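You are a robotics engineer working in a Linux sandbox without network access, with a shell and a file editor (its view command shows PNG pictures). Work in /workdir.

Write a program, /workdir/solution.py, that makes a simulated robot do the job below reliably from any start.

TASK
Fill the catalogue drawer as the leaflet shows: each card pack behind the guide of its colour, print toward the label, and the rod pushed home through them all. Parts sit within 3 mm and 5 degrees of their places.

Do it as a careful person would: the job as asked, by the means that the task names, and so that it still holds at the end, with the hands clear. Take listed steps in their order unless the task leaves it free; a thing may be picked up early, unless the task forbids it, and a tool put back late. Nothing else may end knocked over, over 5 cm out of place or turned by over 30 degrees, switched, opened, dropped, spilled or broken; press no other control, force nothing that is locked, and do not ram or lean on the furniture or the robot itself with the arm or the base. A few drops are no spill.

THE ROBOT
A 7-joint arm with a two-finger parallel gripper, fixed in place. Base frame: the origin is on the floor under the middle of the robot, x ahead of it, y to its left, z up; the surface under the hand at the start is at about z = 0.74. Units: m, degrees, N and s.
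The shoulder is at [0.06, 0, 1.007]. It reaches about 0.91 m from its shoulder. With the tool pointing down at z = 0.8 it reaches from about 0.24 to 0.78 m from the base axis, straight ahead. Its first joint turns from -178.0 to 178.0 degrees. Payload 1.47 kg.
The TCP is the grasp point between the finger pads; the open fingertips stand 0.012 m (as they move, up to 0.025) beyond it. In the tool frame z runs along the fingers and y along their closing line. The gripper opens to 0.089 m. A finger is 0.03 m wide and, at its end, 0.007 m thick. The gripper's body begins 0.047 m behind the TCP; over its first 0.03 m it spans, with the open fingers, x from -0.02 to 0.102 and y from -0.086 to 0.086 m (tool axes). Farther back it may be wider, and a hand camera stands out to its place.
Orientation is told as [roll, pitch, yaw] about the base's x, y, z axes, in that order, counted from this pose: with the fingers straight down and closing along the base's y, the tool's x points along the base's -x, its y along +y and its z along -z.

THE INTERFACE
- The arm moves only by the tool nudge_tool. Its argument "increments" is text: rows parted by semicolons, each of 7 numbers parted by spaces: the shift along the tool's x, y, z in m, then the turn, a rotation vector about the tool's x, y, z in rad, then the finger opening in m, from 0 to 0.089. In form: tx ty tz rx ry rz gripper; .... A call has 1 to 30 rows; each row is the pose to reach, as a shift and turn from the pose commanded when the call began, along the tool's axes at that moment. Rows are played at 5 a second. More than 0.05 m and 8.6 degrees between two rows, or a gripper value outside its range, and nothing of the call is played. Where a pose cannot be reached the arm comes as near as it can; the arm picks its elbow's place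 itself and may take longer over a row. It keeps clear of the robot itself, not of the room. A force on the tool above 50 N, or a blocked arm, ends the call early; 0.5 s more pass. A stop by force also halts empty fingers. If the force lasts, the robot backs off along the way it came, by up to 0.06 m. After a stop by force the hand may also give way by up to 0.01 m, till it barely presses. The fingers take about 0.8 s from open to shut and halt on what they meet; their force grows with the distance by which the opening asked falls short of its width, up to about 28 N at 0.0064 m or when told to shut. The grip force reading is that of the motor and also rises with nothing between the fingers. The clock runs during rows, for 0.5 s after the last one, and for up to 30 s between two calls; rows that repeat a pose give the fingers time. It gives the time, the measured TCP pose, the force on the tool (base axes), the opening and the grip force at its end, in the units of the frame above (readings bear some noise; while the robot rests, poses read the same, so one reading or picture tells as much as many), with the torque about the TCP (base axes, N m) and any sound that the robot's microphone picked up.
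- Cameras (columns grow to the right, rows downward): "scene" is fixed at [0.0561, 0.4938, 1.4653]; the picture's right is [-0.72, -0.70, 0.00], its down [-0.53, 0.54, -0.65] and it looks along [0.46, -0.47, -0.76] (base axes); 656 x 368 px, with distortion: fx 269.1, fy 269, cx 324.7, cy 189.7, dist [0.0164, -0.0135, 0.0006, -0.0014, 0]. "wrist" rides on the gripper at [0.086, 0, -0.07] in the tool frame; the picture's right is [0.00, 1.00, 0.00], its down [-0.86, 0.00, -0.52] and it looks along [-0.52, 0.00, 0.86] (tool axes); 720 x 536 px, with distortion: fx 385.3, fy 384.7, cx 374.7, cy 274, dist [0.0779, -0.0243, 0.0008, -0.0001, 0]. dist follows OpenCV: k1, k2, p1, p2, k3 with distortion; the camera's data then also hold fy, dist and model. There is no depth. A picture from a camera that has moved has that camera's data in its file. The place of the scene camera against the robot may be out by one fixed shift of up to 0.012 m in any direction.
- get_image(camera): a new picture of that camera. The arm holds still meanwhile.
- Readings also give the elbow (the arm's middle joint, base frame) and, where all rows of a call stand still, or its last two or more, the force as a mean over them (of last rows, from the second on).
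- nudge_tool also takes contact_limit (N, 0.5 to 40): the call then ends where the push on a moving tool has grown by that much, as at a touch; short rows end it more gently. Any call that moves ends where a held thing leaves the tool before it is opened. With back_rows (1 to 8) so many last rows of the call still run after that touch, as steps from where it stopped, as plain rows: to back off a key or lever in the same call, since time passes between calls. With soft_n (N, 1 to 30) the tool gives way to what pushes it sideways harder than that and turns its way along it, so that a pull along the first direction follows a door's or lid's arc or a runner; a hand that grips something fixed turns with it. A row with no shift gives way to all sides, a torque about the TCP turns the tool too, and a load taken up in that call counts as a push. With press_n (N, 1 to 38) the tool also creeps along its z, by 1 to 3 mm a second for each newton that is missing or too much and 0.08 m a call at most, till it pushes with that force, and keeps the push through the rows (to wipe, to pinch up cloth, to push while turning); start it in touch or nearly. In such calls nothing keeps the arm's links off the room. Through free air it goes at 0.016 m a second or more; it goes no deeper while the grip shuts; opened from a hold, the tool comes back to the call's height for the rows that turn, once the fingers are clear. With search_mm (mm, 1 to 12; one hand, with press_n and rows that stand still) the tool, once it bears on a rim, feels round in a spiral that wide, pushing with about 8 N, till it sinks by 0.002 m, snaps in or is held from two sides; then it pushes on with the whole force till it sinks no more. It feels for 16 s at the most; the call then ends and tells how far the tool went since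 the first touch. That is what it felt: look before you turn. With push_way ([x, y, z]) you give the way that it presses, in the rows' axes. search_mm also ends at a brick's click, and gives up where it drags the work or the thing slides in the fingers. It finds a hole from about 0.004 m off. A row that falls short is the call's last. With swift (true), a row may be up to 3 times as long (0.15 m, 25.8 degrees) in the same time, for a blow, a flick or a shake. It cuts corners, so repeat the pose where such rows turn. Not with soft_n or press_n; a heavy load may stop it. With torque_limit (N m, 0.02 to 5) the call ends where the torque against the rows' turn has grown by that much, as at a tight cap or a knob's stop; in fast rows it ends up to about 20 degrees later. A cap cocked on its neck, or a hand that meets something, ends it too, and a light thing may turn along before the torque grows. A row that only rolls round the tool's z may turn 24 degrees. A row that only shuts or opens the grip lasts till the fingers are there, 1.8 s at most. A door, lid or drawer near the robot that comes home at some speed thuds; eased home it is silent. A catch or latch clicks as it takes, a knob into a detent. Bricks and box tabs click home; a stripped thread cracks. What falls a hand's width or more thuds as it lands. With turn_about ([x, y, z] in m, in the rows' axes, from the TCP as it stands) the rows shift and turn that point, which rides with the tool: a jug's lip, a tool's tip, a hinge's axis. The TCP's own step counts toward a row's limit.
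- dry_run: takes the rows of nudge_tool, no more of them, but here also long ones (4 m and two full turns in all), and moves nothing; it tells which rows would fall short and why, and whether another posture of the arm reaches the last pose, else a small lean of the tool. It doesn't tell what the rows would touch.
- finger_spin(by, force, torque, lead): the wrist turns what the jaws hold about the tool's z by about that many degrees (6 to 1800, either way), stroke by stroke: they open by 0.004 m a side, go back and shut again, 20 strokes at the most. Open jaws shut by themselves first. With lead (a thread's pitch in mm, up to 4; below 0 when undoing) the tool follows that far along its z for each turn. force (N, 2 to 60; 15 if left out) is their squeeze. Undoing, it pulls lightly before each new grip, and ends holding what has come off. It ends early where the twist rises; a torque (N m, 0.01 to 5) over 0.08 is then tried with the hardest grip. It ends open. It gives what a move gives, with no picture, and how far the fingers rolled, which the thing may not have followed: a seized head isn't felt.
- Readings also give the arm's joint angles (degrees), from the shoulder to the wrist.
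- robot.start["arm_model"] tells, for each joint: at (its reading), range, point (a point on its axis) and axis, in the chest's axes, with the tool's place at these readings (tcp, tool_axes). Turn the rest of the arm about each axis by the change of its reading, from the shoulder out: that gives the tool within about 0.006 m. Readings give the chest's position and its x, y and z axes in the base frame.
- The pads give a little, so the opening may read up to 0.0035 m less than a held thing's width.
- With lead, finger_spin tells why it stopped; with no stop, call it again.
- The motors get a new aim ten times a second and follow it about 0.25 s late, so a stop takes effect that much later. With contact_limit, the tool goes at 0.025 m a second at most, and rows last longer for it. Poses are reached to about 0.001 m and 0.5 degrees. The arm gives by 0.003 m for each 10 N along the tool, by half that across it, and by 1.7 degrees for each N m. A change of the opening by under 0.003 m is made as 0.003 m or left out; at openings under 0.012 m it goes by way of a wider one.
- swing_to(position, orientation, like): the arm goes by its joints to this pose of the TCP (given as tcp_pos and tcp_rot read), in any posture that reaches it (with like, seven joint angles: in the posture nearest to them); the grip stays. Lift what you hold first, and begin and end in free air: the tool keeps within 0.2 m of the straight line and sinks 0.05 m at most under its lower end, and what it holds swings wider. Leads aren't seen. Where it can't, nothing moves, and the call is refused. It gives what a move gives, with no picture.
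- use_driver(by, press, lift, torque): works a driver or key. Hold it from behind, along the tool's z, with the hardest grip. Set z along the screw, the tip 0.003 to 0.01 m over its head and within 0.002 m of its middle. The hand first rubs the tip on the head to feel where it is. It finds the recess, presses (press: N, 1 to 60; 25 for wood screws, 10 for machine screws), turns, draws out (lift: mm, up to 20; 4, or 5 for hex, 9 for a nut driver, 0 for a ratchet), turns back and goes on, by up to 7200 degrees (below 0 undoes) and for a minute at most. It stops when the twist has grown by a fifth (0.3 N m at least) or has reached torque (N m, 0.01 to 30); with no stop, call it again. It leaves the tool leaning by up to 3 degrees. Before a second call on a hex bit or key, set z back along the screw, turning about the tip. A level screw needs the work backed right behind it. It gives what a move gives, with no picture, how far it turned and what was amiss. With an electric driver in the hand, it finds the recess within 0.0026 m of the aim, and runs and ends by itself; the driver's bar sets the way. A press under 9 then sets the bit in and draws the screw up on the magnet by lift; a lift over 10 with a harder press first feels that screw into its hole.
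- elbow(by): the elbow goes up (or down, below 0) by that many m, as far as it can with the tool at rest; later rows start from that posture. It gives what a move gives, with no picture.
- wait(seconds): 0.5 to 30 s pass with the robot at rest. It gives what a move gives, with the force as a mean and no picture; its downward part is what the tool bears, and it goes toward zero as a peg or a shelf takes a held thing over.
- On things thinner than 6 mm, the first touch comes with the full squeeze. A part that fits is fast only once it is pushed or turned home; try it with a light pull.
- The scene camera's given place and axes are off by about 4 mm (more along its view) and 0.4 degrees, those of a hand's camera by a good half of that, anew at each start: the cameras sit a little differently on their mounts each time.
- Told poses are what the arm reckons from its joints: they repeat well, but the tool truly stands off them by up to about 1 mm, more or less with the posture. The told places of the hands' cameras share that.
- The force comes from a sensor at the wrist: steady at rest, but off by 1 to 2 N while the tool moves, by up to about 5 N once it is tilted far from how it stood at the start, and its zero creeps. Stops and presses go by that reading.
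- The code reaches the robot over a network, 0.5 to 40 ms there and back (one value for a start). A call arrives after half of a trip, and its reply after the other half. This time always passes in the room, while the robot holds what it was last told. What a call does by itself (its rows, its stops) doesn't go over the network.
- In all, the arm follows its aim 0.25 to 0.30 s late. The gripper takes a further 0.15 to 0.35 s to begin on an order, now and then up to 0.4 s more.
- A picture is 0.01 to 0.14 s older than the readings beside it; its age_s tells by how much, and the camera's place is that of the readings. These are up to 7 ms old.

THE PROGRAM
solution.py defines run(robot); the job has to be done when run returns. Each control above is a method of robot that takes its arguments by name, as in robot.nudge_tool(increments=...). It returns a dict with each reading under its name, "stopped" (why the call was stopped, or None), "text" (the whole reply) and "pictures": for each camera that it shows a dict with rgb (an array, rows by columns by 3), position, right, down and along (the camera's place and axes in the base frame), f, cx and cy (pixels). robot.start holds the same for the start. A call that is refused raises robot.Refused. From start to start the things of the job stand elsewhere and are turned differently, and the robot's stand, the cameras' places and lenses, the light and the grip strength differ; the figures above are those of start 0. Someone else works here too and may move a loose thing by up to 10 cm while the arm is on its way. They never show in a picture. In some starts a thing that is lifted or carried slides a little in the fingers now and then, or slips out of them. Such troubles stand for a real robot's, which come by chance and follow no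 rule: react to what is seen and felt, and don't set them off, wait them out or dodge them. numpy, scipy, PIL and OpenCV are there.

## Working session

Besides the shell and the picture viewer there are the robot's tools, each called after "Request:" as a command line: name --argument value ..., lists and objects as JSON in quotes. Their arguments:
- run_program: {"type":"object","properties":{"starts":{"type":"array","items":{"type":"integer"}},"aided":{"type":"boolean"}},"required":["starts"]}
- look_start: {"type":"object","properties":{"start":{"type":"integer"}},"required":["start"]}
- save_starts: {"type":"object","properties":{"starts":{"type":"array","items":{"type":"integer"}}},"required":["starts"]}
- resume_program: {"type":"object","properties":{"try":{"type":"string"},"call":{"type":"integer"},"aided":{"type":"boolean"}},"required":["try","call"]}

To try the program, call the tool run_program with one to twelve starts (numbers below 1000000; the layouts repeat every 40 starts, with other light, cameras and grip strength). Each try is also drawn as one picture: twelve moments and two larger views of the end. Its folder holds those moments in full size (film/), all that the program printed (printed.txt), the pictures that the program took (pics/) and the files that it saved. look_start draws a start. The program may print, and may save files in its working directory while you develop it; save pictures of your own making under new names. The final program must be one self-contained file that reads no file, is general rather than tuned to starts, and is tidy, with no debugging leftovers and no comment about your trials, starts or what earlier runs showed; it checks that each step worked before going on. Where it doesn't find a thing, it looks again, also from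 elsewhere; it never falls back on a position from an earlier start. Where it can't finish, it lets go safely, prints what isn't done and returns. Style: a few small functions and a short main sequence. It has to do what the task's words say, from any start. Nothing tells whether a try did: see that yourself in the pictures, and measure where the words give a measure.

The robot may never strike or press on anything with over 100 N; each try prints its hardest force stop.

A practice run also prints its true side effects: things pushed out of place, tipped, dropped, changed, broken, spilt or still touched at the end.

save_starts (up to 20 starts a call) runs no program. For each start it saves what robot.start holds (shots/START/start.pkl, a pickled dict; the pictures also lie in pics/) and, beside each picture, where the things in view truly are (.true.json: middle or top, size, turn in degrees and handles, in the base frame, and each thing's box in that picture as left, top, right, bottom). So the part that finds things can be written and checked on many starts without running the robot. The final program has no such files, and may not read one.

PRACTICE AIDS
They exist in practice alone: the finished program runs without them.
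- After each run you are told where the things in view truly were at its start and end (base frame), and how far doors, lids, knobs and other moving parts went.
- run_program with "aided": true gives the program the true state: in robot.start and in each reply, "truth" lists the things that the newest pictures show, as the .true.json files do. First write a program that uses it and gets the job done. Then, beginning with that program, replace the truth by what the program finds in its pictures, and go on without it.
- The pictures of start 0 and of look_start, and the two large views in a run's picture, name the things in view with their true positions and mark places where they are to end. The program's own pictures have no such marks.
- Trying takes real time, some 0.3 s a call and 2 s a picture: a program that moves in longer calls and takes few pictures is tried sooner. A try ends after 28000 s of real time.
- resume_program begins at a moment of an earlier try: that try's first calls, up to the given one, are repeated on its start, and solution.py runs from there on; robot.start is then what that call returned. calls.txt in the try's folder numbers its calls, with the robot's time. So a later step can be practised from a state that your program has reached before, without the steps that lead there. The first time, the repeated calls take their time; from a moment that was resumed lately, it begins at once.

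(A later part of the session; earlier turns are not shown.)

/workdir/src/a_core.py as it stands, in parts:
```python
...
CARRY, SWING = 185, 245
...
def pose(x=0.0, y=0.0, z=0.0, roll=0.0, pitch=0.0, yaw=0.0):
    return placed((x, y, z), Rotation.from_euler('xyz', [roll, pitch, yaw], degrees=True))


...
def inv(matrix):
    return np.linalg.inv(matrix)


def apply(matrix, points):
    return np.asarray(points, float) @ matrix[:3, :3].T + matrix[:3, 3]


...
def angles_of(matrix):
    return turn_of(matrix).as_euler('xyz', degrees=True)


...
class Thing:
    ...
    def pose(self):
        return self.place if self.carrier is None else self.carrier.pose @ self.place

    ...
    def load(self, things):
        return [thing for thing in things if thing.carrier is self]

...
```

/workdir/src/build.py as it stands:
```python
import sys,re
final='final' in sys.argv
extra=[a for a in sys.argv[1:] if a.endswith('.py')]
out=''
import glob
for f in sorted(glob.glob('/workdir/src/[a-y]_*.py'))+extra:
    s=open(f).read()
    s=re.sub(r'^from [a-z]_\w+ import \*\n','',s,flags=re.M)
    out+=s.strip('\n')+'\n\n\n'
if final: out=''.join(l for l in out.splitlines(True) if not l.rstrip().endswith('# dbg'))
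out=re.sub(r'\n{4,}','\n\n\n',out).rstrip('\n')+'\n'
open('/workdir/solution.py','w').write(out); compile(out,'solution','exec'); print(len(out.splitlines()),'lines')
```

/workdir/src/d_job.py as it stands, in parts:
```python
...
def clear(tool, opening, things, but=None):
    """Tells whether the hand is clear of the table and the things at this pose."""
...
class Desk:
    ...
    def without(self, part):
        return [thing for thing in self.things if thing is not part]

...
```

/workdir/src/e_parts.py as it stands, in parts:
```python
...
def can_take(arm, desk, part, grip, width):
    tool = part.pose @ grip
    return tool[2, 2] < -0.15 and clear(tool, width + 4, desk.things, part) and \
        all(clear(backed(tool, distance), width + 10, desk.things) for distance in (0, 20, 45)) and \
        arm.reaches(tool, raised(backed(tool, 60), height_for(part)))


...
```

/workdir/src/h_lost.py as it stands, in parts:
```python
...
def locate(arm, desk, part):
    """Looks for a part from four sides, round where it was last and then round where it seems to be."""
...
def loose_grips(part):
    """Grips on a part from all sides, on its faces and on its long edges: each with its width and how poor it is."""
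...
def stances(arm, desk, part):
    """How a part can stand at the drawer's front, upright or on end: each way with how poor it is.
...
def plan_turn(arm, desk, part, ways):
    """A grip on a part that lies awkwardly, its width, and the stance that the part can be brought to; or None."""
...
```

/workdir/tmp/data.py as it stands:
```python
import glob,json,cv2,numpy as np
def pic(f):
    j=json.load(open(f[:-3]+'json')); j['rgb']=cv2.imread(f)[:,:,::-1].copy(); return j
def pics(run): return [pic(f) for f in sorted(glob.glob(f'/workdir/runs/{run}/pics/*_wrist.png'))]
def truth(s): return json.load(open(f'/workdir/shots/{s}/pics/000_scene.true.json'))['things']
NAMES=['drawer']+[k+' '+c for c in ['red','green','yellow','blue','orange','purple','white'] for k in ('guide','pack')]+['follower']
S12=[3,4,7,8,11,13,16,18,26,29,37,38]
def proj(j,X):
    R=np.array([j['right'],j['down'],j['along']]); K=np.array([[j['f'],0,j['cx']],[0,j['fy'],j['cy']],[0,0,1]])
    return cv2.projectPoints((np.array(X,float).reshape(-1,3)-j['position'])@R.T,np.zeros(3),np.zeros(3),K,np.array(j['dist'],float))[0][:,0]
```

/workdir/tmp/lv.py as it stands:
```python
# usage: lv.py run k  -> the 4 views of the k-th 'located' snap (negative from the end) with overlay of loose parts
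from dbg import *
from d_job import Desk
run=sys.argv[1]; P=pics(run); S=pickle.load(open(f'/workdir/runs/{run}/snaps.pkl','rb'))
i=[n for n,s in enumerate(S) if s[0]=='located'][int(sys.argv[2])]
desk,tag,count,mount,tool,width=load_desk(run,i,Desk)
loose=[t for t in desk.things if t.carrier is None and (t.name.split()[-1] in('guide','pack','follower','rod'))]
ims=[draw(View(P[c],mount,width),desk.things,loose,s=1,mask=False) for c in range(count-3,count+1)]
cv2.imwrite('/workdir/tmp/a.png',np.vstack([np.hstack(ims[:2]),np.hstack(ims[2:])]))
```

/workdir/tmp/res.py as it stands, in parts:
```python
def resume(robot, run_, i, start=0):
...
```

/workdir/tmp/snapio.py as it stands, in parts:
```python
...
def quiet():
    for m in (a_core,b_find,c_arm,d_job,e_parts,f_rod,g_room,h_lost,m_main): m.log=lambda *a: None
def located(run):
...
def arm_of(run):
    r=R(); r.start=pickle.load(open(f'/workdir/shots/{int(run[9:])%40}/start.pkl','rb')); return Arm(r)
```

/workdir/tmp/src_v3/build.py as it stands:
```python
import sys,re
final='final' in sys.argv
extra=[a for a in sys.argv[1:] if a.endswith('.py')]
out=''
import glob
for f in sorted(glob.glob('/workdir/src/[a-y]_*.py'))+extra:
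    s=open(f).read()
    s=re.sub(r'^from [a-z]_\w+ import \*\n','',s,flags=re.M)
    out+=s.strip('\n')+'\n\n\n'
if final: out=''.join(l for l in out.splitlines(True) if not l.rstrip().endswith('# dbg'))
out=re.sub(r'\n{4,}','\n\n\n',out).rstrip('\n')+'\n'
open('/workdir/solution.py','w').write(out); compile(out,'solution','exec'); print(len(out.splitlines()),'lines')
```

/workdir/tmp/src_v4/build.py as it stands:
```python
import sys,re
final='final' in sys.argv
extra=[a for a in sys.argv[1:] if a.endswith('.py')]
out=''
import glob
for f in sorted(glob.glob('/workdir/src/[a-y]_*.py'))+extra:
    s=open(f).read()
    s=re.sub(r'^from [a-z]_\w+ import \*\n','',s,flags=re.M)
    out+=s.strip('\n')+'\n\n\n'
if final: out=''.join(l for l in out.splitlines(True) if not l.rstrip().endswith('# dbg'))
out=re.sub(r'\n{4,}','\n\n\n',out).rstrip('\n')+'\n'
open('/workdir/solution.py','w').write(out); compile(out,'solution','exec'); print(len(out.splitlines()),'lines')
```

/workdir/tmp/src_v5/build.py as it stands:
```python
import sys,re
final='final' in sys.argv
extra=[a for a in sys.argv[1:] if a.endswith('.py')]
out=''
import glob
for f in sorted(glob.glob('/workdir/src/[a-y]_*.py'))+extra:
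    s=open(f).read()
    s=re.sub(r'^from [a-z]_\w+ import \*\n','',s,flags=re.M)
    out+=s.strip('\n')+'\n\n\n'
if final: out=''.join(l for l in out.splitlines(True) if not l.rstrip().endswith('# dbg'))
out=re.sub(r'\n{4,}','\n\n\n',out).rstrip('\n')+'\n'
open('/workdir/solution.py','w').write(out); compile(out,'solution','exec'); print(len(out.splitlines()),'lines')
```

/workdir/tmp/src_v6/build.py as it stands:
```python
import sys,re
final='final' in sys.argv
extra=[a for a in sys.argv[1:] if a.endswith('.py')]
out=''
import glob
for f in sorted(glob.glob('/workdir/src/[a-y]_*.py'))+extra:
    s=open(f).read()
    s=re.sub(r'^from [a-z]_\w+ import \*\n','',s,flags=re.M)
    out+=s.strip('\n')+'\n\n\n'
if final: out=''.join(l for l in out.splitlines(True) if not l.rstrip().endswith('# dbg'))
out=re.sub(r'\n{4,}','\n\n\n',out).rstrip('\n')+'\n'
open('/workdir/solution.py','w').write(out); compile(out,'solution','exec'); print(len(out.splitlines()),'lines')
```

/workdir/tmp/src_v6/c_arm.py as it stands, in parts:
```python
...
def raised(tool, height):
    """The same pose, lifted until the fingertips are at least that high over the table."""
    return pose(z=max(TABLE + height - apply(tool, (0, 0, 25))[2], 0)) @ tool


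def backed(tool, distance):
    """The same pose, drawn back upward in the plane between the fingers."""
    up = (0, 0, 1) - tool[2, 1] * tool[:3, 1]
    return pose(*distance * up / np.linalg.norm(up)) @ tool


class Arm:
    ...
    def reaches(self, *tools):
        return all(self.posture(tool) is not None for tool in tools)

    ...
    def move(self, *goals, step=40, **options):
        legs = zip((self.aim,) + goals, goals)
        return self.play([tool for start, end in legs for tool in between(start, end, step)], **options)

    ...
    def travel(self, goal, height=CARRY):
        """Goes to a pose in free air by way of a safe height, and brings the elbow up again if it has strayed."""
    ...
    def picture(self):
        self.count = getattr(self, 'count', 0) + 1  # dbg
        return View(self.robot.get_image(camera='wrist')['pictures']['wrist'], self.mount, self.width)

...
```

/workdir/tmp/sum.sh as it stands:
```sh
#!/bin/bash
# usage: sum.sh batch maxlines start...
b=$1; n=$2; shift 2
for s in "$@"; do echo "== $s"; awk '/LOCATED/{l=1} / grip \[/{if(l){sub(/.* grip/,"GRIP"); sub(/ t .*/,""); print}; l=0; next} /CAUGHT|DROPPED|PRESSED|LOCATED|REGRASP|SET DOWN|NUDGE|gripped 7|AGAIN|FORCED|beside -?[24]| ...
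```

```bash
cd /workdir; tmp/sum.sh 042 80 230 212 205 | grep -v "^PRESSED\|^$\|^FORCED" | sed 's/FAILED a part slipped out of the fingers//' | cut -c1-330
```

```text
== 230
DROPPED [577 64 949] 113
 | LOC 0.54 0.59 [559 37 794] [-106 64 -174] | LOC 0.78 0.62 [559 37 793] [-104 65 -172] | REGRASP 78 [-173 -20 18] [-90 0. 180] | GRIP [9 6 39] [90 -0 135] |  gripped 78 16 [-0, -0, 0.2] | down 0.5 | LOC 0.67 0.59 [647 -172 896] [-89 -0 97] | GRIP [0. 0. 42] [180 -40 90] |  beside 4
DROPPED [582 27 950] 321
 | LOC 0.76 0.63 [561 -21 787] [-48 -51 -49] | REGRASP 75 [-155 -13 -21] [-90 -12 180] | GRIP [-4 53 37] [-90 0. 45] |  gripped 76 18 [0.3, -0, 0.2] | down 1 | LOC 0.66 0.42 [639 -122 799] [-89 -49 97] | REGRASP 75 [179 4 -81] [-90 -12 180] | GRIP [2 5 37] [90 0. -135] |  gripped 76 18 [0.2, -0, 0.4] | down 0.7 | LOC 0.69 0.23 [
DROPPED [580 43 949] 599
 | LOC 0.89 0.15 [583 42 788] [9 -1 -82] | GRIP [0. 20 48] [180 0. 90]
DROPPED [601 -97 896] 962
 | LOC 0.71 0.12 [598 -97 756] [-0 -0 -81] | GRIP [0. 0. 48] [180 0. 90]
DROPPED [606 -160 949] 1125.6
 | LOC 0.78 0.17 [591 -217 741] [-0 -14 -87]
WAIT red guide | GRIP [0. -44 48] [180 0. 90] | LOC 0.8 0.23 [591 -217 741] [-0 -15 -87]
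WAIT red guide | LOC 0.8 0.23 [591 -218 741] [0.1 -15 -87]
WAIT red guide | LOC 0.79 0.23 [591 -217 740] [-0 -15 -87]
WAIT red guide
== 212
DROPPED [576 17 915] 181
 | LOC 0.73 0.15 [572 16 755] [-0 -0 -88] | GRIP [0. 0. 48] [180 0. 90]
DROPPED [477 -343 949] 268
 | LOC 0.84 0.61 [555 -393 741] [163 -90 0.] | LOC 0.89 0.72 [554 -393 741] [163 -90 0.] | REGRASP 75 [-180 30 73] [-90 -12 180] | GRIP [-1 -44 37] [90 0. -120] |  gripped 75 17 [1, -0, 2] | down 0.4 | LOC 0.84 0.22 [616 -175 820] [-90 -13 91] | GRIP [0. -38 39] [180 -40 90]
DROPPED [596 147 950] 485
 | LOC 0.47 0.48 [618 367 752] [0.2 62 -86] | LOC 0.73 0.63 [623 298 778] [-178 -69 91] | REGRASP 75 [152 -41 22] [-90 0. 180] | GRIP [-4 5 37] [-90 0. 45] |  gripped 74 16 [-0, 0.7, -0] | down 0.2 | LOC 0.95 0.48 [617 -187 896] [-90 -0 92] | GRIP [0. 3 48] [180 -20 90]
CAUGHT purple pack 46 | down 15 | LOC 0.89 0.57 [587 -189 834] [-0 -0 -87] | GRIP [0. 0. 48] [180 0. 90]
DROPPED [575 -46 949] 762
 | LOC 0.83 0.41 [596 -29 788] [101 65 2] | REGRASP 75 [-175 6 -6] [90 12 0.] | GRIP [1 44 37] [90 0. 60] |  gripped 75 18 [-3, -1, 0.4] | down 0.7 | LOC 0.77 0.24 [616 -174 820] [90 14 -88] | GRIP [0. 38 39] [180 20 90]
DROPPED [490 28 949] 935
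 | LOC 0.96 0.37 [438 132 740] [-0 -0 -86] | GRIP [0. -44 48] [180 0. 90]
DROPPED [619 -60 950] 1060.0
 | LOC 0.89 0.14 [592 -59 782] [26 -0 -87] | GRIP [0. 50 48] [180 10 90]
CAUGHT yellow guide 67 | down 25 | LOC 0.82 0.34 [613 -118 788] [50 52 -86]
NUDGE yellow guide [586 -138 803] [44 -8 0.] [180 0. -10] | LOC 0.81 0.38 [616 -118 787] [50 53 -86]
WAIT yellow guide
WAIT yellow pack
WAIT green guide
WAIT green pack
WAIT red guide
WAIT red pack | LOC 0.82 0.38 [616 -118 787] [50 53 -86]
NUDGE yellow guide [589 -138 802] [44 -8 0.] [180 0. -10] | LOC 0.85 0.37 [617 -118 787] [50 53 -86]
WAIT yellow guide | LOC 0.84 0.39 [617 -118 788] [51 52 -86]
NUDGE yellow guide [589 -138 803] [44 -8 0.] [180 0. -10] | LOC 0.84 0.39 [618 -119 788] [51 52 -86]
WAIT yellow guide
== 205
DROPPED [567 -263 950] 132
 | LOC 0.8 0.18 [525 -346 766] [0.1 -14 -82] | LOC 0.77 0.17 [525 -346 766] [0.1 -15 -82] | GRIP [0. 38 64] [180 -10 90]
DROPPED [648 -35 912] 389
 | LOC 0.98 0.11 [674 -34 781] [-26 -0 -95] | GRIP [0. -50 48] [180 -15 90]
DROPPED [687 -85 950] 467
 | LOC 0.86 0.35 [665 -105 785] [-33 -36 -72] | GRIP [0. -50 39] [180 -30 90]
AGAIN drawer 0.49 [-39 -0] 0.1
AGAIN drawer 0.86 [-6 -0] 0.0
DROPPED [726 5 950] 563
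 | LOC 0.96 0.4 [724 103 755] [-2 23 -95]
NUDGE blue pack [724 73 823] [6 89 0.] [180 0. 8] | LOC 1 0.65 [732 90 769] [-69 -89 -14]
NUDGE blue pack [729 127 781] [18 41 0.] [180 -12 7] | LOC 1 0.66 [740 101 770] [-178 -89 94]
AGAIN near pack stand [2 -1]
NUDGE blue pack [736 139 782] [36 26 0.] [180 -12 7] | LOC 1 0.65 [753 107 772] [176 -87 100]
AGAIN near pack stand [1 -4] | REGRASP 75 [-176 30 -171] [-90 0. 180] | GRIP [-0 3 37] [90 0. -120] |  gripped 75 16 [-0, -0, -0] | down 0.1 | LOC 0.98 0.52 [715 -195 896] [-90 -0 82] | GRIP [0. 44 56] [180 -30 90]
DROPPED [634 -163 949] 942
 | LOC 0.89 0.39 [588 -266 742] [-2 -55 -98]
NUDGE yellow guide [594 -236 764] [138 -23 0.] [180 -12 20] | LOC 0.93 0.45 [593 -271 741] [-1 -58 -96]
AGAIN near guide stand [-3 0.5]
WAIT yellow guide | GRIP [0. 0. 48] [180 0. 90] | LOC 0.93 0.46 [593 -271 741] [-1 -58 -96]
NUDGE yellow guide [597 -240 761] [89 -11 0.] [180 0. -24] | LOC 0.94 0.47 [595 -272 741] [-0 -59 -95]
WAIT yellow guide | GRIP [0. 0. 39] [180 -10 90]
DROPPED [677 -142 949] 1302.7
 | LOC 0.82 0.33 [658 -171 784] [-35 -40 -67] | GRIP [0. -38 39] [180 -40 90] | LOC 0.94 0.45 [596 -272 741] [-0 -59 -96]
NUDGE yellow guide [599 -240 761] [112 -83 0.] [180 -12 20] | LOC 0.95 0.43 [596 -273 741] [-0 -62 -98]
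WAIT yellow guide | GRIP [0. -44 48] [180 0. 90] | LOC 0.95 0.43 [596 -273 741] [-0 -62 -98]
NUDGE yellow guide [601 -241 759] [89 -13 0.] [180 0. -24] | LOC 0.96 0.42 [596 -275 741] [-0 -66 -100]
WAIT yellow guide | GRIP [0. 0. 48] [180 0. 90] | LOC 0.96 0.43 [596 -277 741] [-110 -90 0.]
NUDGE yellow guide [609 -242 742] [84 -31 0.] [-180 0. -114] | LOC 0.96 0.54 [672 -305 741] [-110 -90 0.]
NUDGE yellow guide [686 -270 742] [14 -88 0.] [180 -12 -69] | LOC 0.92 0.53 [689 -386 741] [-111 -90 0.] | REGRASP 75 [180 -45 -21] [-90 -12 180] | GRIP [3 -42 37] [-90 0. 45] |  gripped 76 18 [-1, 0.9, 3]
DROPPED stopped in row 7: [646 -327 1001.] 1979.9 heard: thud
 | LOC 0.97 0.54 [690 -385 741] [-111 -90 0.] | REGRASP 75 [180 -45 -21] [-90 -12 180] | GRIP [3 -42 37] [-90 0. 45] |  gripped 76 18 [-0, -0, 2] | down 32 | LOC 0.78 0.1 [721 -178 820] [-90 -5 83] | GRIP [0. -44 48] [180 -20 90]
DROPPED [720 -162 950] 2143.6
 | LOC 0.96 0.28 [676 -122 859] [173 89 85]
NUDGE red pack [677 -159 871] [-65 -123 0.] [180 0. -10] | LOC 0.96 0.55 [639 -243 763] [-64 77 -173]
WAIT red pack | LOC 0.92 0.54 [639 -242 763] [-64 77 -173]
NUDGE red pack [630 -277 779] [-15 -42 0.] [180 0. -20] | LOC 0.93 0.55 [632 -265 764] [-64 76 -173]
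AGAIN near guide stand [-2 4]
WAIT red pack | LOC 0.95 0.54 [632 -265 764] [-66 76 -174]
NUDGE red pack [624 -301 780] [14 42 0.] [180 0. -22] | LOC 0.96 0.5 [644 -242 750] [-0 63 -111]
WAIT red pack
```

```bash
cd /workdir/tmp; for s in 230 212 205; do python lv.py 042_start$s -1; cp a.png a$s.png; done; python -c "
import cv2,numpy as np
ims=[cv2.imread(f'a{s}.png') for s in (230,212,205)]
rows=[np.hstack([im[:536,720:],im[536:,720:]]) for im in ims]
cv2.imwrite('a.png',cv2.resize(np.vstack(rows),None,fx=0.85,fy=0.85,interpolation=cv2.INTER_AREA))"
```

```text
(no output)
```

View /workdir/tmp/a.png

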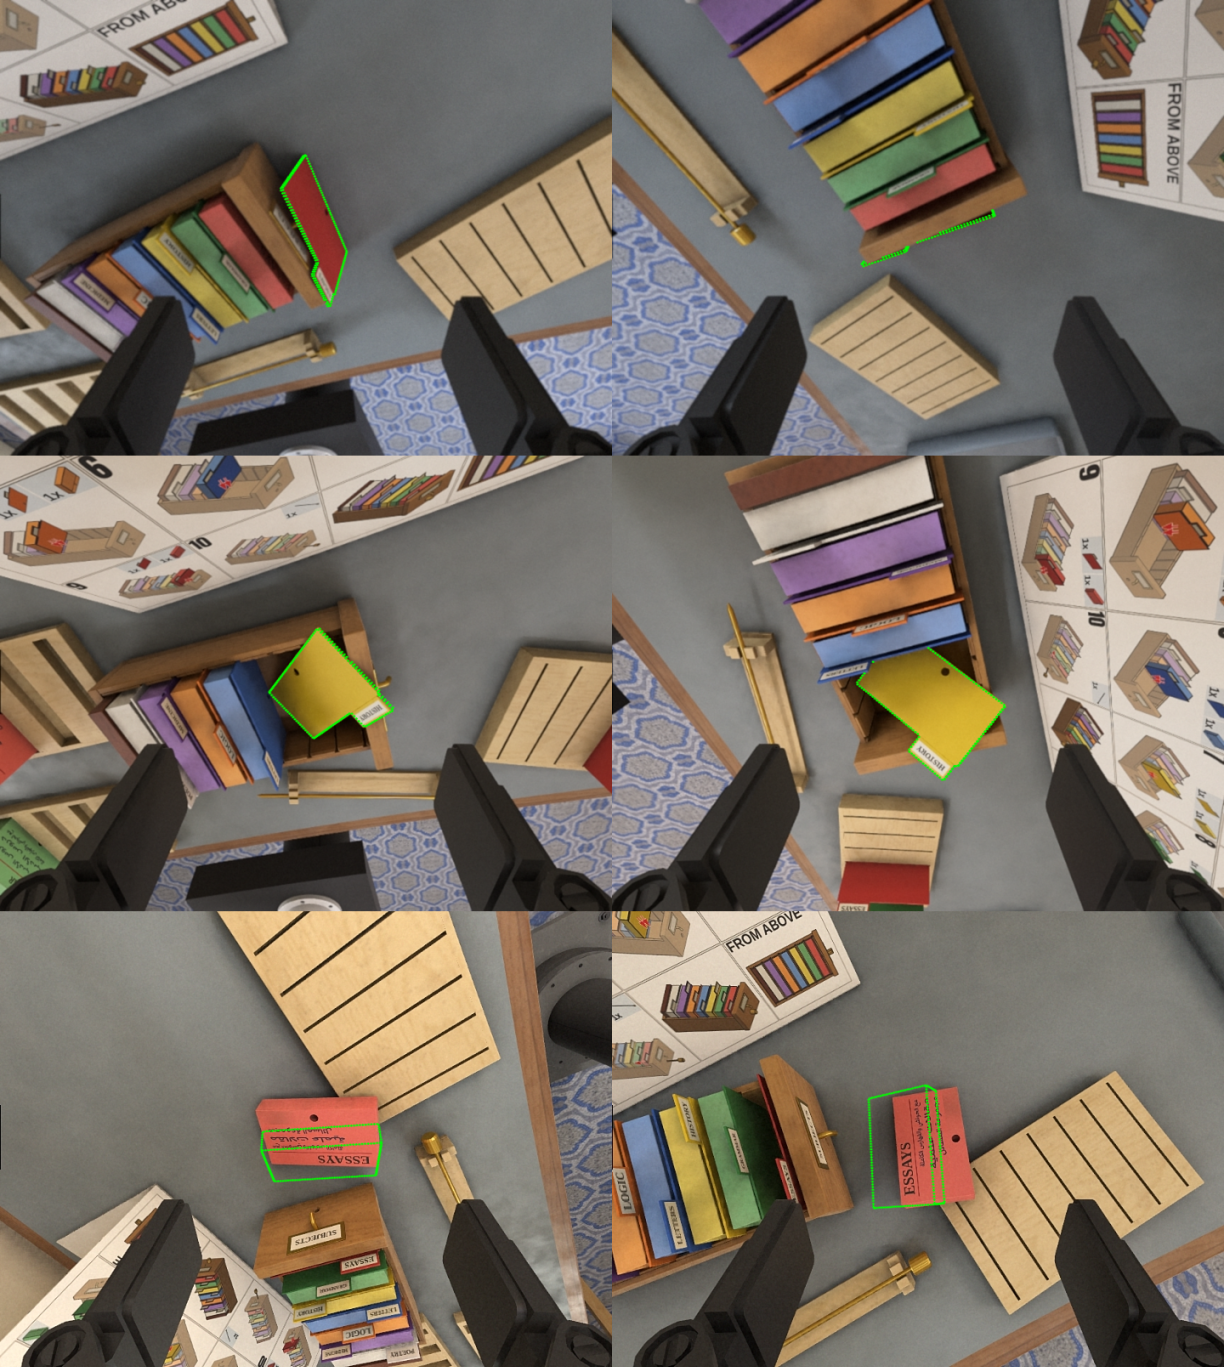

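```bash
cd /workdir/tmp; cat snapio.py t63.py; ls ../runs/042_start205/pics | tail -4; grep -c get_image ../runs/042_start205/calls.txt; cat stress.py
```

```text
from dbg import *
from m_main import *
import a_core,b_find,c_arm,d_job,e_parts,f_rod,g_room,h_lost,m_main,time,glob
def quiet():
    for m in (a_core,b_find,c_arm,d_job,e_parts,f_rod,g_room,h_lost,m_main): m.log=lambda *a: None
def located(run):
    P=pics(run); S=pickle.load(open(f'/workdir/runs/{run}/snaps.pkl','rb')); C=pickle.load(open(f'/workdir/runs/{run}/colours.pkl','rb'))
    names=[' '.join(l.split()[1:3]) if l.split()[2] in('guide','pack') else l.split()[1] for l in open(f'/workdir/runs/{run}/log.txt') if l.startswith('LOCATED')]
    for k,i in enumerate(n for n,s in enumerate(S) if s[0]=='located'):
        def get(i=i,k=k):
            desk,tag,count,mount,tool,width=load_desk(run,i,Desk)
            for t in desk.things: t.colour=C.get(t.name)
            V=[View(P[c],mount,width) for c in range(count-3,count+1)]; at=lambda v:v.told[:3,3]+v.told[:3,2]*340
            return desk,desk.part(names[k]),[v for v in V if np.linalg.norm(at(v)-at(V[-1]))<25]
        yield get
class R: pass
def arm_of(run):
    r=R(); r.start=pickle.load(open(f'/workdir/shots/{int(run[9:])%40}/start.pkl','rb')); return Arm(r)
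from snapio import *
quiet()
for arg in sys.argv[1:]:
  run,ks=arg.split(':'); G=list(located(run)); arm=arm_of(run)
  for k in map(int,ks.split(',')):
    desk,part,views=G[k](); t=time.time(); fit_neighbours(desk,part,views)
    out=f'{run[9:]} {k} {part.name}: '
    if part is desk.rod:
        rod=part; n=np.zeros(4,int)
        for x, depth, roll, heading, lean in itertools.product(range(-50, -200, -20), (10, 6, 4, 3), ROLLS, (0, 180), (0, 15, -15)):
            grip = pose(roll=roll) @ fingertips(x, 0, -depth, heading, lean)
            n+=np.cumprod([clear(rod.pose@grip,20,desk.without(rod)),clear(backed(rod.pose@grip,35),20,desk.without(rod)),clear(desk.rest.pose@ON_REST@grip,20,desk.without(rod)),1])
        print(out,n,[(t.name,[(inv(t.pose)@rod.pose@pose(x))[:3,3].round() for x in (0,-200)]) for t in desk.things if t.carrier is None and t is not rod and t.meets(rod.boxes,rod.pose,40)]); continue
    p=plan_grip(arm,desk,part)
    if p: out+=f'grip {apply(p[0],(0,0,25)).round()} {angles_of(p[0]).round()} lift {p[1]}'
    else:
        p=plan_turn(arm,desk,part,stances(arm,desk,part))
        if p: out+=f'turn {apply(p[0],(0,0,25)).round()} {p[1]} {angles_of(part.pose@p[0]).round()}'
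        else: out+=f'slide {next(slides(arm,desk,part,True),None)} hem {[o.name for o in desk.things if hems_in(arm,desk,o,part)]}'
    print(out,round(time.time()-t))
989_wrist.json
989_wrist.png
992_wrist.json
992_wrist.png
192
class Slippery:
    """Practice only: opens the fingers in the middle of a carry."""
    def __init__(self, robot, seed):
        self.robot, self.rng, self.left, self.width = robot, np.random.default_rng(seed), None, 0.089
    def __getattr__(self, name):
        return getattr(self.robot, name)
    def nudge_tool(self, increments, **options):
        rows = [r.split() for r in increments.split(';')]
        moving = any(abs(float(v)) > 1e-4 for v in rows[-1][:3])
        if self.left is not None and float(rows[0][6]) == 0 and self.width > 0.001 and moving:
            if self.left < len(rows) or options:
                k = 0 if options else self.left
                self.left = None
                rows = (rows + [rows[-1]] * 3)[:k + 4]
                rows = [r[:6] + ['%.4f' % (self.width + 0.01) if i >= k else '0'] for i, r in enumerate(rows)]
                self.robot.nudge_tool(increments=';'.join(' '.join(r) for r in rows))
                state = self.robot.nudge_tool(increments='0 0 0 0 0 0 0;0 0 0 0 0 0 0')
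                state['stopped'] = 'forced release'; self.width = state['width']
                return state
            self.left -= len(rows)
        state = self.robot.nudge_tool(increments=increments, **options)
        self.width = state['width']
        return state
```

```bash
cd /workdir/tmp; cat dbg.py; ls ../runs/042_start205/pics | sort -n | tail -3
```

```text
import sys; sys.path.insert(0,'/workdir/src'); sys.path.insert(0,'/workdir/tmp')
from a_core import *
from data import *
import data
np.set_printoptions(precision=2,suppress=True,linewidth=170)
def draw(v,things,only=None,s=2,mask=True):
    im=cv2.resize(v.lens['rgb'][:,:,::-1],None,fx=s,fy=s,interpolation=cv2.INTER_CUBIC).copy()
    for t in (only or things):
        p,d=outline(t.boxes); P=apply(t.pose,p); ok=v.sees(P,things)
        for x,y in v.project(P[ok]): cv2.circle(im,(int(((x+.5)*s-.5)*16),int(((y+.5)*s-.5)*16)),12,(0,255,0),-1,cv2.LINE_AA,4)
    if mask:
        c,_=cv2.findContours(v.free,cv2.RETR_LIST,cv2.CHAIN_APPROX_SIMPLE); cv2.drawContours(im,[(k*s).astype(np.int32) for k in c],-1,(255,0,255),1)
    return im
def tpose(t,z=TABLE): return pose(t['centre'][0]*1e3,t['centre'][1]*1e3,z,yaw=t['yaw'])
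import pickle
def load_desk(run,i,Desk):
    S=pickle.load(open(f'/workdir/runs/{run}/snaps.pkl','rb')); tag,count,mount,tool,aim,width,L=S[i]
    desk=Desk(); desk.things.append(desk.leaflet)
    for t,(n,b,p,c,f) in zip(desk.things,L): t.name,t.boxes,t.faint,t.carrier,t.place=n,b,f,None,p
    for t,(n,b,p,c,f) in zip(desk.things,L):
        if c is not None: t.carrier=desk.things[c] if isinstance(c,int) else Thing('hand',[],tool); t.move_to(p)
    return desk,tag,count,mount,tool,width
1014_wrist.png
1015_scene.json
1015_scene.png
```

```bash
cd /workdir/tmp; grep -n "def pics" -A6 data.py; sed -i "s/sorted(glob.glob(f'\/workdir\/runs\/{run}\/pics\/\*_wrist.png'))/sorted(glob.glob(f'\/workdir\/runs\/{run}\/pics\/*_wrist.png'),key=lambda f:(len(f),f))/" data.py; grep -n "def pics" -A6 data.py
cat > t65.py <<'E'
from snapio import *
quiet()
for arg in sys.argv[1:]:
  run,ks=arg.split(':'); G=list(located(run)); arm=arm_of(run)
  for k in map(int,ks.split(',')):
    desk,part,views=G[k](); t=time.time()
    print(run,k,part.name,(inv(desk.drawer.pose)@part.pose)[:3,3].round(),angles_of(inv(desk.drawer.pose)@part.pose).round())
    ways=stances(arm,desk,part); print(' ways',[(angles_of(p).round(),c) for p,c in ways])
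    grips=[g for g in loose_grips(part) if can_take(arm,desk,part,*g[:2])]
    print(' grips',len(grips))
    for g,w,c in grips[:: max(1,len(grips)//10)]:
        print('  ',apply(g,(0,0,25)).round(),w,angles_of(g).round(),'world z',(part.pose@g)[2,2].round(2),[(round((desk.drawer.pose@p@g)[2,2],2),int(clear(desk.drawer.pose@p@g,w+10,desk.without(part))),int(arm.reaches(desk.drawer.pose@p@g,raised(desk.drawer.pose@p@g,SWING)))) for p,_ in ways])
E
python t65.py 042_start230:-1 042_start212:-1 042_start205:-1,-4 2>&1 | sed 's/np.float64//g'
```

```text
4:def pics(run): return [pic(f) for f in sorted(glob.glob(f'/workdir/runs/{run}/pics/*_wrist.png'))]
5-def truth(s): return json.load(open(f'/workdir/shots/{s}/pics/000_scene.true.json'))['things']
6-NAMES=['drawer']+[k+' '+c for c in ['red','green','yellow','blue','orange','purple','white'] for k in ('guide','pack')]+['follower']
7-S12=[3,4,7,8,11,13,16,18,26,29,37,38]
8-def proj(j,X):
9-    R=np.array([j['right'],j['down'],j['along']]); K=np.array([[j['f'],0,j['cx']],[0,j['fy'],j['cy']],[0,0,1]])
10-    return cv2.projectPoints((np.array(X,float).reshape(-1,3)-j['position'])@R.T,np.zeros(3),np.zeros(3),K,np.array(j['dist'],float))[0][:,0]
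4:def pics(run): return [pic(f) for f in sorted(glob.glob(f'/workdir/runs/{run}/pics/*_wrist.png'),key=lambda f:(len(f),f))]
5-def truth(s): return json.load(open(f'/workdir/shots/{s}/pics/000_scene.true.json'))['things']
6-NAMES=['drawer']+[k+' '+c for c in ['red','green','yellow','blue','orange','purple','white'] for k in ('guide','pack')]+['follower']
7-S12=[3,4,7,8,11,13,16,18,26,29,37,38]
8-def proj(j,X):
9-    R=np.array([j['right'],j['down'],j['along']]); K=np.array([[j['f'],0,j['cx']],[0,j['fy'],j['cy']],[0,0,1]])
10-    return cv2.projectPoints((np.array(X,float).reshape(-1,3)-j['position'])@R.T,np.zeros(3),np.zeros(3),K,np.array(j['dist'],float))[0][:,0]
042_start230 -1 red guide [157. -23.   1.] [ -0. -15.  -5.]
 ways [(array([90., 12.,  0.]), 0), (array([-90., -12., 180.]), 0)]
 grips 0
042_start212 -1 yellow guide [48. 42. 49.] [52. 53.  1.]
 ways [(array([90., 12.,  0.]), 0), (array([-90., -12., 180.]), 0)]
 grips 0
042_start205 -1 red pack [173. -29.  10.] [ -0.  63. -17.]
 ways [(array([90.,  0.,  0.]), 200), (array([-90.,   0., 180.]), 0), (array([0., 0., 0.]), 0), (array([  0.,   0., 180.]), 0)]
 grips 0
042_start205 -4 red pack [174. -33.  24.] [-64.  77. -78.]
 ways [(array([90.,  0.,  0.]), 200), (array([-90.,   0., 180.]), 0), (array([0., 0., 0.]), 0), (array([  0.,   0., 180.]), 0)]
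 grips 11
   [  1. -44.  38.] 75.0 [ 90.   0. 120.] world z -0.94 [((0.5), 0, 1), ((-0.5), 1, 0), ((-0.0), 0, 1), ((-0.0), 0, 0)]
   [  0. -44.  38.] 75.0 [ 90.   0. 120.] world z -0.94 [((0.5), 0, 1), ((-0.5), 1, 0), ((-0.0), 0, 1), ((-0.0), 0, 0)]
   [  9. -43.  38.] 75.0 [ 90.  -0. 135.] world z -0.83 [((0.71), 0, 0), ((-0.71), 1, 0), ((-0.0), 0, 1), ((-0.0), 0, 0)]
   [  5. -43.  38.] 75.0 [ 90.  -0. 135.] world z -0.83 [((0.71), 0, 0), ((-0.71), 1, 0), ((-0.0), 0, 1), ((-0.0), 0, 0)]
   [  1. -43.  38.] 75.0 [ 90.  -0. 135.] world z -0.83 [((0.71), 0, 0), ((-0.71), 1, 0), ((-0.0), 0, 1), ((-0.0), 0, 0)]
   [ -2. -43.  38.] 75.0 [ 90.  -0. 135.] world z -0.83 [((0.71), 0, 0), ((-0.71), 1, 0), ((-0.0), 0, 1), ((-0.0), 0, 0)]
   [ -3. -43.  38.] 75.0 [ 90.  -0. 135.] world z -0.83 [((0.71), 0, 0), ((-0.71), 1, 0), ((-0.0), 0, 1), ((-0.0), 0, 0)]
   [ -4. -43.  38.] 75.0 [ 90.  -0. 135.] world z -0.83 [((0.71), 0, 0), ((-0.71), 1, 0), ((-0.0), 0, 1), ((-0.0), 0, 0)]
   [ 7. 50. 37.] 75.0 [ 90.  -0. 105.] world z -0.99 [((0.26), 0, 1), ((-0.26), 0, 0), ((-0.0), 0, 1), ((-0.0), 0, 0)]
   [ 6. 50. 37.] 75.0 [ 90.  -0. 105.] world z -0.99 [((0.26), 0, 1), ((-0.26), 0, 0), ((-0.0), 0, 1), ((-0.0), 0, 0)]
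   [ 5. 50. 37.] 75.0 [ 90.  -0. 105.] world z -0.99 [((0.26), 0, 1), ((-0.26), 1, 0), ((-0.0), 0, 1), ((-0.0), 0, 0)]
```

```bash
cd /workdir; grep -n "swing" runs/042_start96/calls.txt | head -12 | cut -c1-220; sed -n 175,186p runs/042_start96/calls.txt | cut -c1-200
```

```text
15:15 22.8 s swing_to
25:25 38.4 s swing_to
29:29 48.0 s swing_to
39:39 64.2 s swing_to
49:49 85.5 s swing_to
185:185 382.8 s swing_to
194:194 397.5 s swing_to
216:216 515.8 s swing_to
223:223 531.4 s swing_to
233:233 579.9 s swing_to
240:240 594.9 s swing_to
250:250 643.6 s swing_to
175 323.9 s nudge_tool
176 324.7 s nudge_tool
177 324.7 s get_image
178 328.9 s nudge_tool
179 329.7 s nudge_tool
180 329.8 s get_image
181 350.4 s nudge_tool
182 351.2 s nudge_tool
183 351.2 s get_image
184 381.4 s nudge_tool
185 382.8 s swing_to
186 384.4 s nudge_tool
```

```bash
cd /workdir; cat tmp/res.py tmp/x13.py; sed -n 205,222p runs/042_start96/calls.txt
```

```text
def resume(robot, run_, i, start=0):
    import pickle
    if 'arm_model' not in robot.start:
        robot.start['arm_model'] = pickle.load(open(f'/workdir/shots/{start}/start.pkl', 'rb'))['arm_model']
    arm = Arm(robot)
    tag, count, mount, tool, aim, width, L = pickle.load(open(f'/workdir/runs/{run_}/snaps.pkl', 'rb'))[i]
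    desk = Desk(); desk.things.append(desk.leaflet)
    for t, (n, b, p, c, f) in zip(desk.things, L): t.name, t.boxes, t.faint, t.carrier, t.place = n, b, f, None, p
    for t, (n, b, p, c, f) in zip(desk.things, L):
        if c is not None: t.carrier = desk.things[c] if isinstance(c, int) else Thing('hand', [], tool); t.move_to(p)
    import os
    col = pickle.load(open(f'/workdir/runs/{run_}/colours.pkl', 'rb')) if os.path.exists(f'/workdir/runs/{run_}/colours.pkl') else {k: np.array(v) * 0.009 for k, v in PACKS.items()}
    for t in desk.things: t.colour = col.get(t.name)
    arm.mount[:] = mount; arm.count = 0
    print('resumed', tag, np.abs(tool - arm.pose)[:3, 3])
    if width < 60: arm.opening = 0
    return arm, desk
def run(robot):
    arm, desk = resume(robot, '040_start209', -1, 9)
    try:
        thread_rod(arm, desk); print('home')
    except Failed as f:
        print(f)
    let_go(arm)
205 464.8 s nudge_tool
206 467.1 s nudge_tool
207 468.7 s nudge_tool
208 468.7 s get_image
209 470.3 s nudge_tool
210 471.1 s nudge_tool
211 471.1 s get_image
212 484.3 s nudge_tool
213 485.1 s nudge_tool
214 485.2 s get_image
215 514.6 s nudge_tool
216 515.8 s swing_to
217 517.6 s nudge_tool
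218 520.8 s nudge_tool
219 522.9 s nudge_tool
220 524.5 s nudge_tool
221 525.9 s nudge_tool
222 530.0 s nudge_tool
```

```bash
cd /workdir; cat > tmp/x14.py <<'E'
def run(robot):
    import pickle
    S = pickle.load(open('/workdir/runs/042_start96/snaps.pkl', 'rb'))
    i = [n for n, s in enumerate(S) if s[0] == 'located'][2]
    arm, desk = resume(robot, '042_start96', i, 16)
    part = desk.part('purple guide')
    def show(tag, tool):
        e = inv(tool) @ arm.pose
        print(tag, (arm.pose - tool)[:3, 3].round(1), 'tilt', np.degrees(arm.pose[2, 1]).round(2), round(arm.width, 1), arm.state['force'], arm.state['ft_torque'])
    for variant in 'abcd':
        locate(arm, desk, part)
        print(variant, part.pose[:3, 3], angles_of(part.pose))
        if variant == 'a':
            grip, width, place = plan_turn(arm, desk, part, stances(arm, desk, part))
        tool = part.pose @ grip
        print(apply(grip, (0, 0, 25)), angles_of(tool))
        arm.opening = 85
        arm.travel(backed(tool, 60), SWING); show(' above', backed(tool, 60))
        arm.move(tool, step=5, contact_limit=5); show(' down', tool)
        if variant == 'b':
            arm.move(pose(z=-8) @ tool, step=1, contact_limit=2); show(' touch', tool)
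        if variant == 'c':
            arm.move(pose(z=-2) @ tool, step=1); show(' lower', tool)
        if variant == 'd':
            arm.grip(80); show(' 80', tool)
            arm.move(pose(z=-8) @ tool, step=1, contact_limit=2); show(' touch', tool)
        arm.grip(72); show(' shut', tool)
        arm.picture()
        arm.grip(85)
        arm.move(backed(arm.aim, 30), step=8)
E
cd src; python build.py ../tmp/res.py ../tmp/x14.py
```

```text
1682 lines
```

Request:
resume_program --try "042_start96" --call 214

```text
start 96: the program ran to its end; ended at 618 s after 63 calls; force stops 0; side effects: none; picture: runs/043_start96/film.png
truly, at the start (base frame, m): catalogue drawer middle [0.678, -0.093, 0.787], turned -65.0 degrees; guide card middle [0.548, -0.42, 0.793], turned -60.0 degrees; card pack middle [0.718, 0.273, 0.783], turned -108.0 degrees; guide card middle [0.602, -0.514, 0.793], turned -60.0 degrees; card pack middle [0.475, 0.297, 0.783], turned -81.0 degrees; guide card middle [0.494, -0.327, 0.793], turned -60.0 degrees; card pack middle [0.501, 0.131, 0.783], turned -81.0 degrees; guide card middle [0.566, -0.452, 0.793], turned -60.0 degrees; card pack middle [0.701, 0.22, 0.783], turned -108.0 degrees; guide card middle [0.512, -0.358, 0.793], turned -60.0 degrees; card pack middle [0.493, 0.186, 0.783], turned -81.0 degrees; guide card middle [0.584, -0.483, 0.793], turned -60.0 degrees; card pack middle [0.735, 0.327, 0.783], turned -108.0 degrees; guide card middle [0.53, -0.389, 0.793], turned -60.0 degrees; card pack middle [0.484, 0.242, 0.783], turned -81.0 degrees; follower block middle [0.683, 0.167, 0.785], turned -108.0 degrees
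truly, at the end (base frame, m): catalogue drawer middle [0.677, -0.092, 0.787], turned -83.0 degrees; guide card middle [0.551, -0.419, 0.793], turned -66.0 degrees; guide card middle [0.596, -0.518, 0.793], turned -66.0 degrees; guide card middle [0.508, -0.32, 0.793], turned -66.0 degrees; card pack middle [0.501, 0.131, 0.783], turned -81.0 degrees; guide card middle [0.565, -0.451, 0.793], turned -66.0 degrees; card pack middle [0.701, 0.22, 0.783], turned -108.0 degrees; guide card middle [0.52, -0.353, 0.793], turned -66.0 degrees; card pack middle [0.493, 0.186, 0.783], turned -81.0 degrees; guide card middle [0.701, -0.389, 0.741], turned 79.0 degrees; guide card middle [0.667, -0.003, 0.801], turned -83.0 degrees; card pack middle [0.666, 0.012, 0.791], turned -84.0 degrees; follower block middle [0.664, 0.032, 0.793], turned -83.0 degrees; card rod middle [0.457, -0.068, 0.77], turned -93.0 degrees; guide stand middle [0.551, -0.42, 0.753], turned -66.0 degrees; rod rest middle [0.456, -0.074, 0.757], turned -93.0 degrees
resumed located [ 39.8 131.3  10.9]
a [ 652.4 -390.2  741. ] [-178.3  -90.     0. ]
[ 3.2  5.4 37.5] [180.  -45.  -88.3]
 above [-0.1 -0.2 -0.5] tilt -0.07 84.8 [-0.7, -0.9, 0.1] [0.13, -0.13, 0.07]
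 down [ 0.5 -0.3  0.1] tilt -0.14 84.8 [-0.6, -0.7, -0.1] [0.07, -0.11, 0.06]
 shut [ 0.7 -0.8  1.7] tilt -0.14 72.0 [-0.6, -0.7, -0.1] [0.07, -0.11, 0.06]
b [ 653.3 -390.6  741. ] [-178.4  -90.     0. ]
[ 3.2  5.4 37.5] [180.  -45.  -88.4]
 above [-0.3  0.2 -0. ] tilt 0.21 84.8 [-0.7, -0.9, -0.3] [0.08, -0.12, 0.07]
 down [-0.5 -0.3  0.5] tilt 0.21 84.8 [-0.4, -0.8, -0.1] [0.09, -0.09, 0.05]
 touch [-0.2 -0.2 -3.1] tilt 0.14 84.8 [-0.5, -0.7, 0.8] [0.09, -0.11, 0.03]
 shut [ 0.6 -0.2 -0.8] tilt 0.0 75.9 [-1.7, 0.0, 2.9] [0.08, -0.05, 0.04]
c [ 653.8 -390.7  741. ] [-178.4  -90.     0. ]
[ 3.2  5.4 37.5] [180.  -45.  -88.4]
 above [-0.3 -0.3 -0.4] tilt 0.0 84.8 [-0.3, -1.1, -0.2] [0.09, -0.09, 0.02]
 down [0.  0.  0.2] tilt -0.07 84.8 [-0.6, -0.4, -0.1] [0.04, -0.11, 0.05]
 lower [ 0.3 -0.2 -1.6] tilt -0.07 84.8 [-0.6, -0.6, -0.1] [0.07, -0.1, 0.06]
 shut [ 0.4  0.1 -0.9] tilt 0.0 75.9 [-1.5, -0.1, 2.6] [0.1, -0.06, 0.08]
d [ 653.9 -390.8  741. ] [-178.5  -90.     0. ]
[ 3.2  5.4 37.5] [180.  -45.  -88.5]
 above [-0.3 -0.3 -1. ] tilt 0.0 84.8 [-0.9, -0.6, -0.7] [0.02, -0.13, 0.08]
 down [-0.1 -0.   0.2] tilt -0.07 84.8 [-0.6, -0.8, 0.1] [0.11, -0.11, 0.06]
 80 [-0.1 -0.   0.3] tilt -0.07 80.1 [-0.6, -0.7, 0.2] [0.11, -0.11, 0.06]
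 touch [ 0.1  0.2 -1.9] tilt 0.0 80.1 [-0.5, -0.6, 0.4] [0.05, -0.09, 0.08]
 shut [ 0.3  0.4 -0.7] tilt 0.0 75.9 [-0.8, -0.5, 2.3] [0.06, -0.08, 0.06]
```

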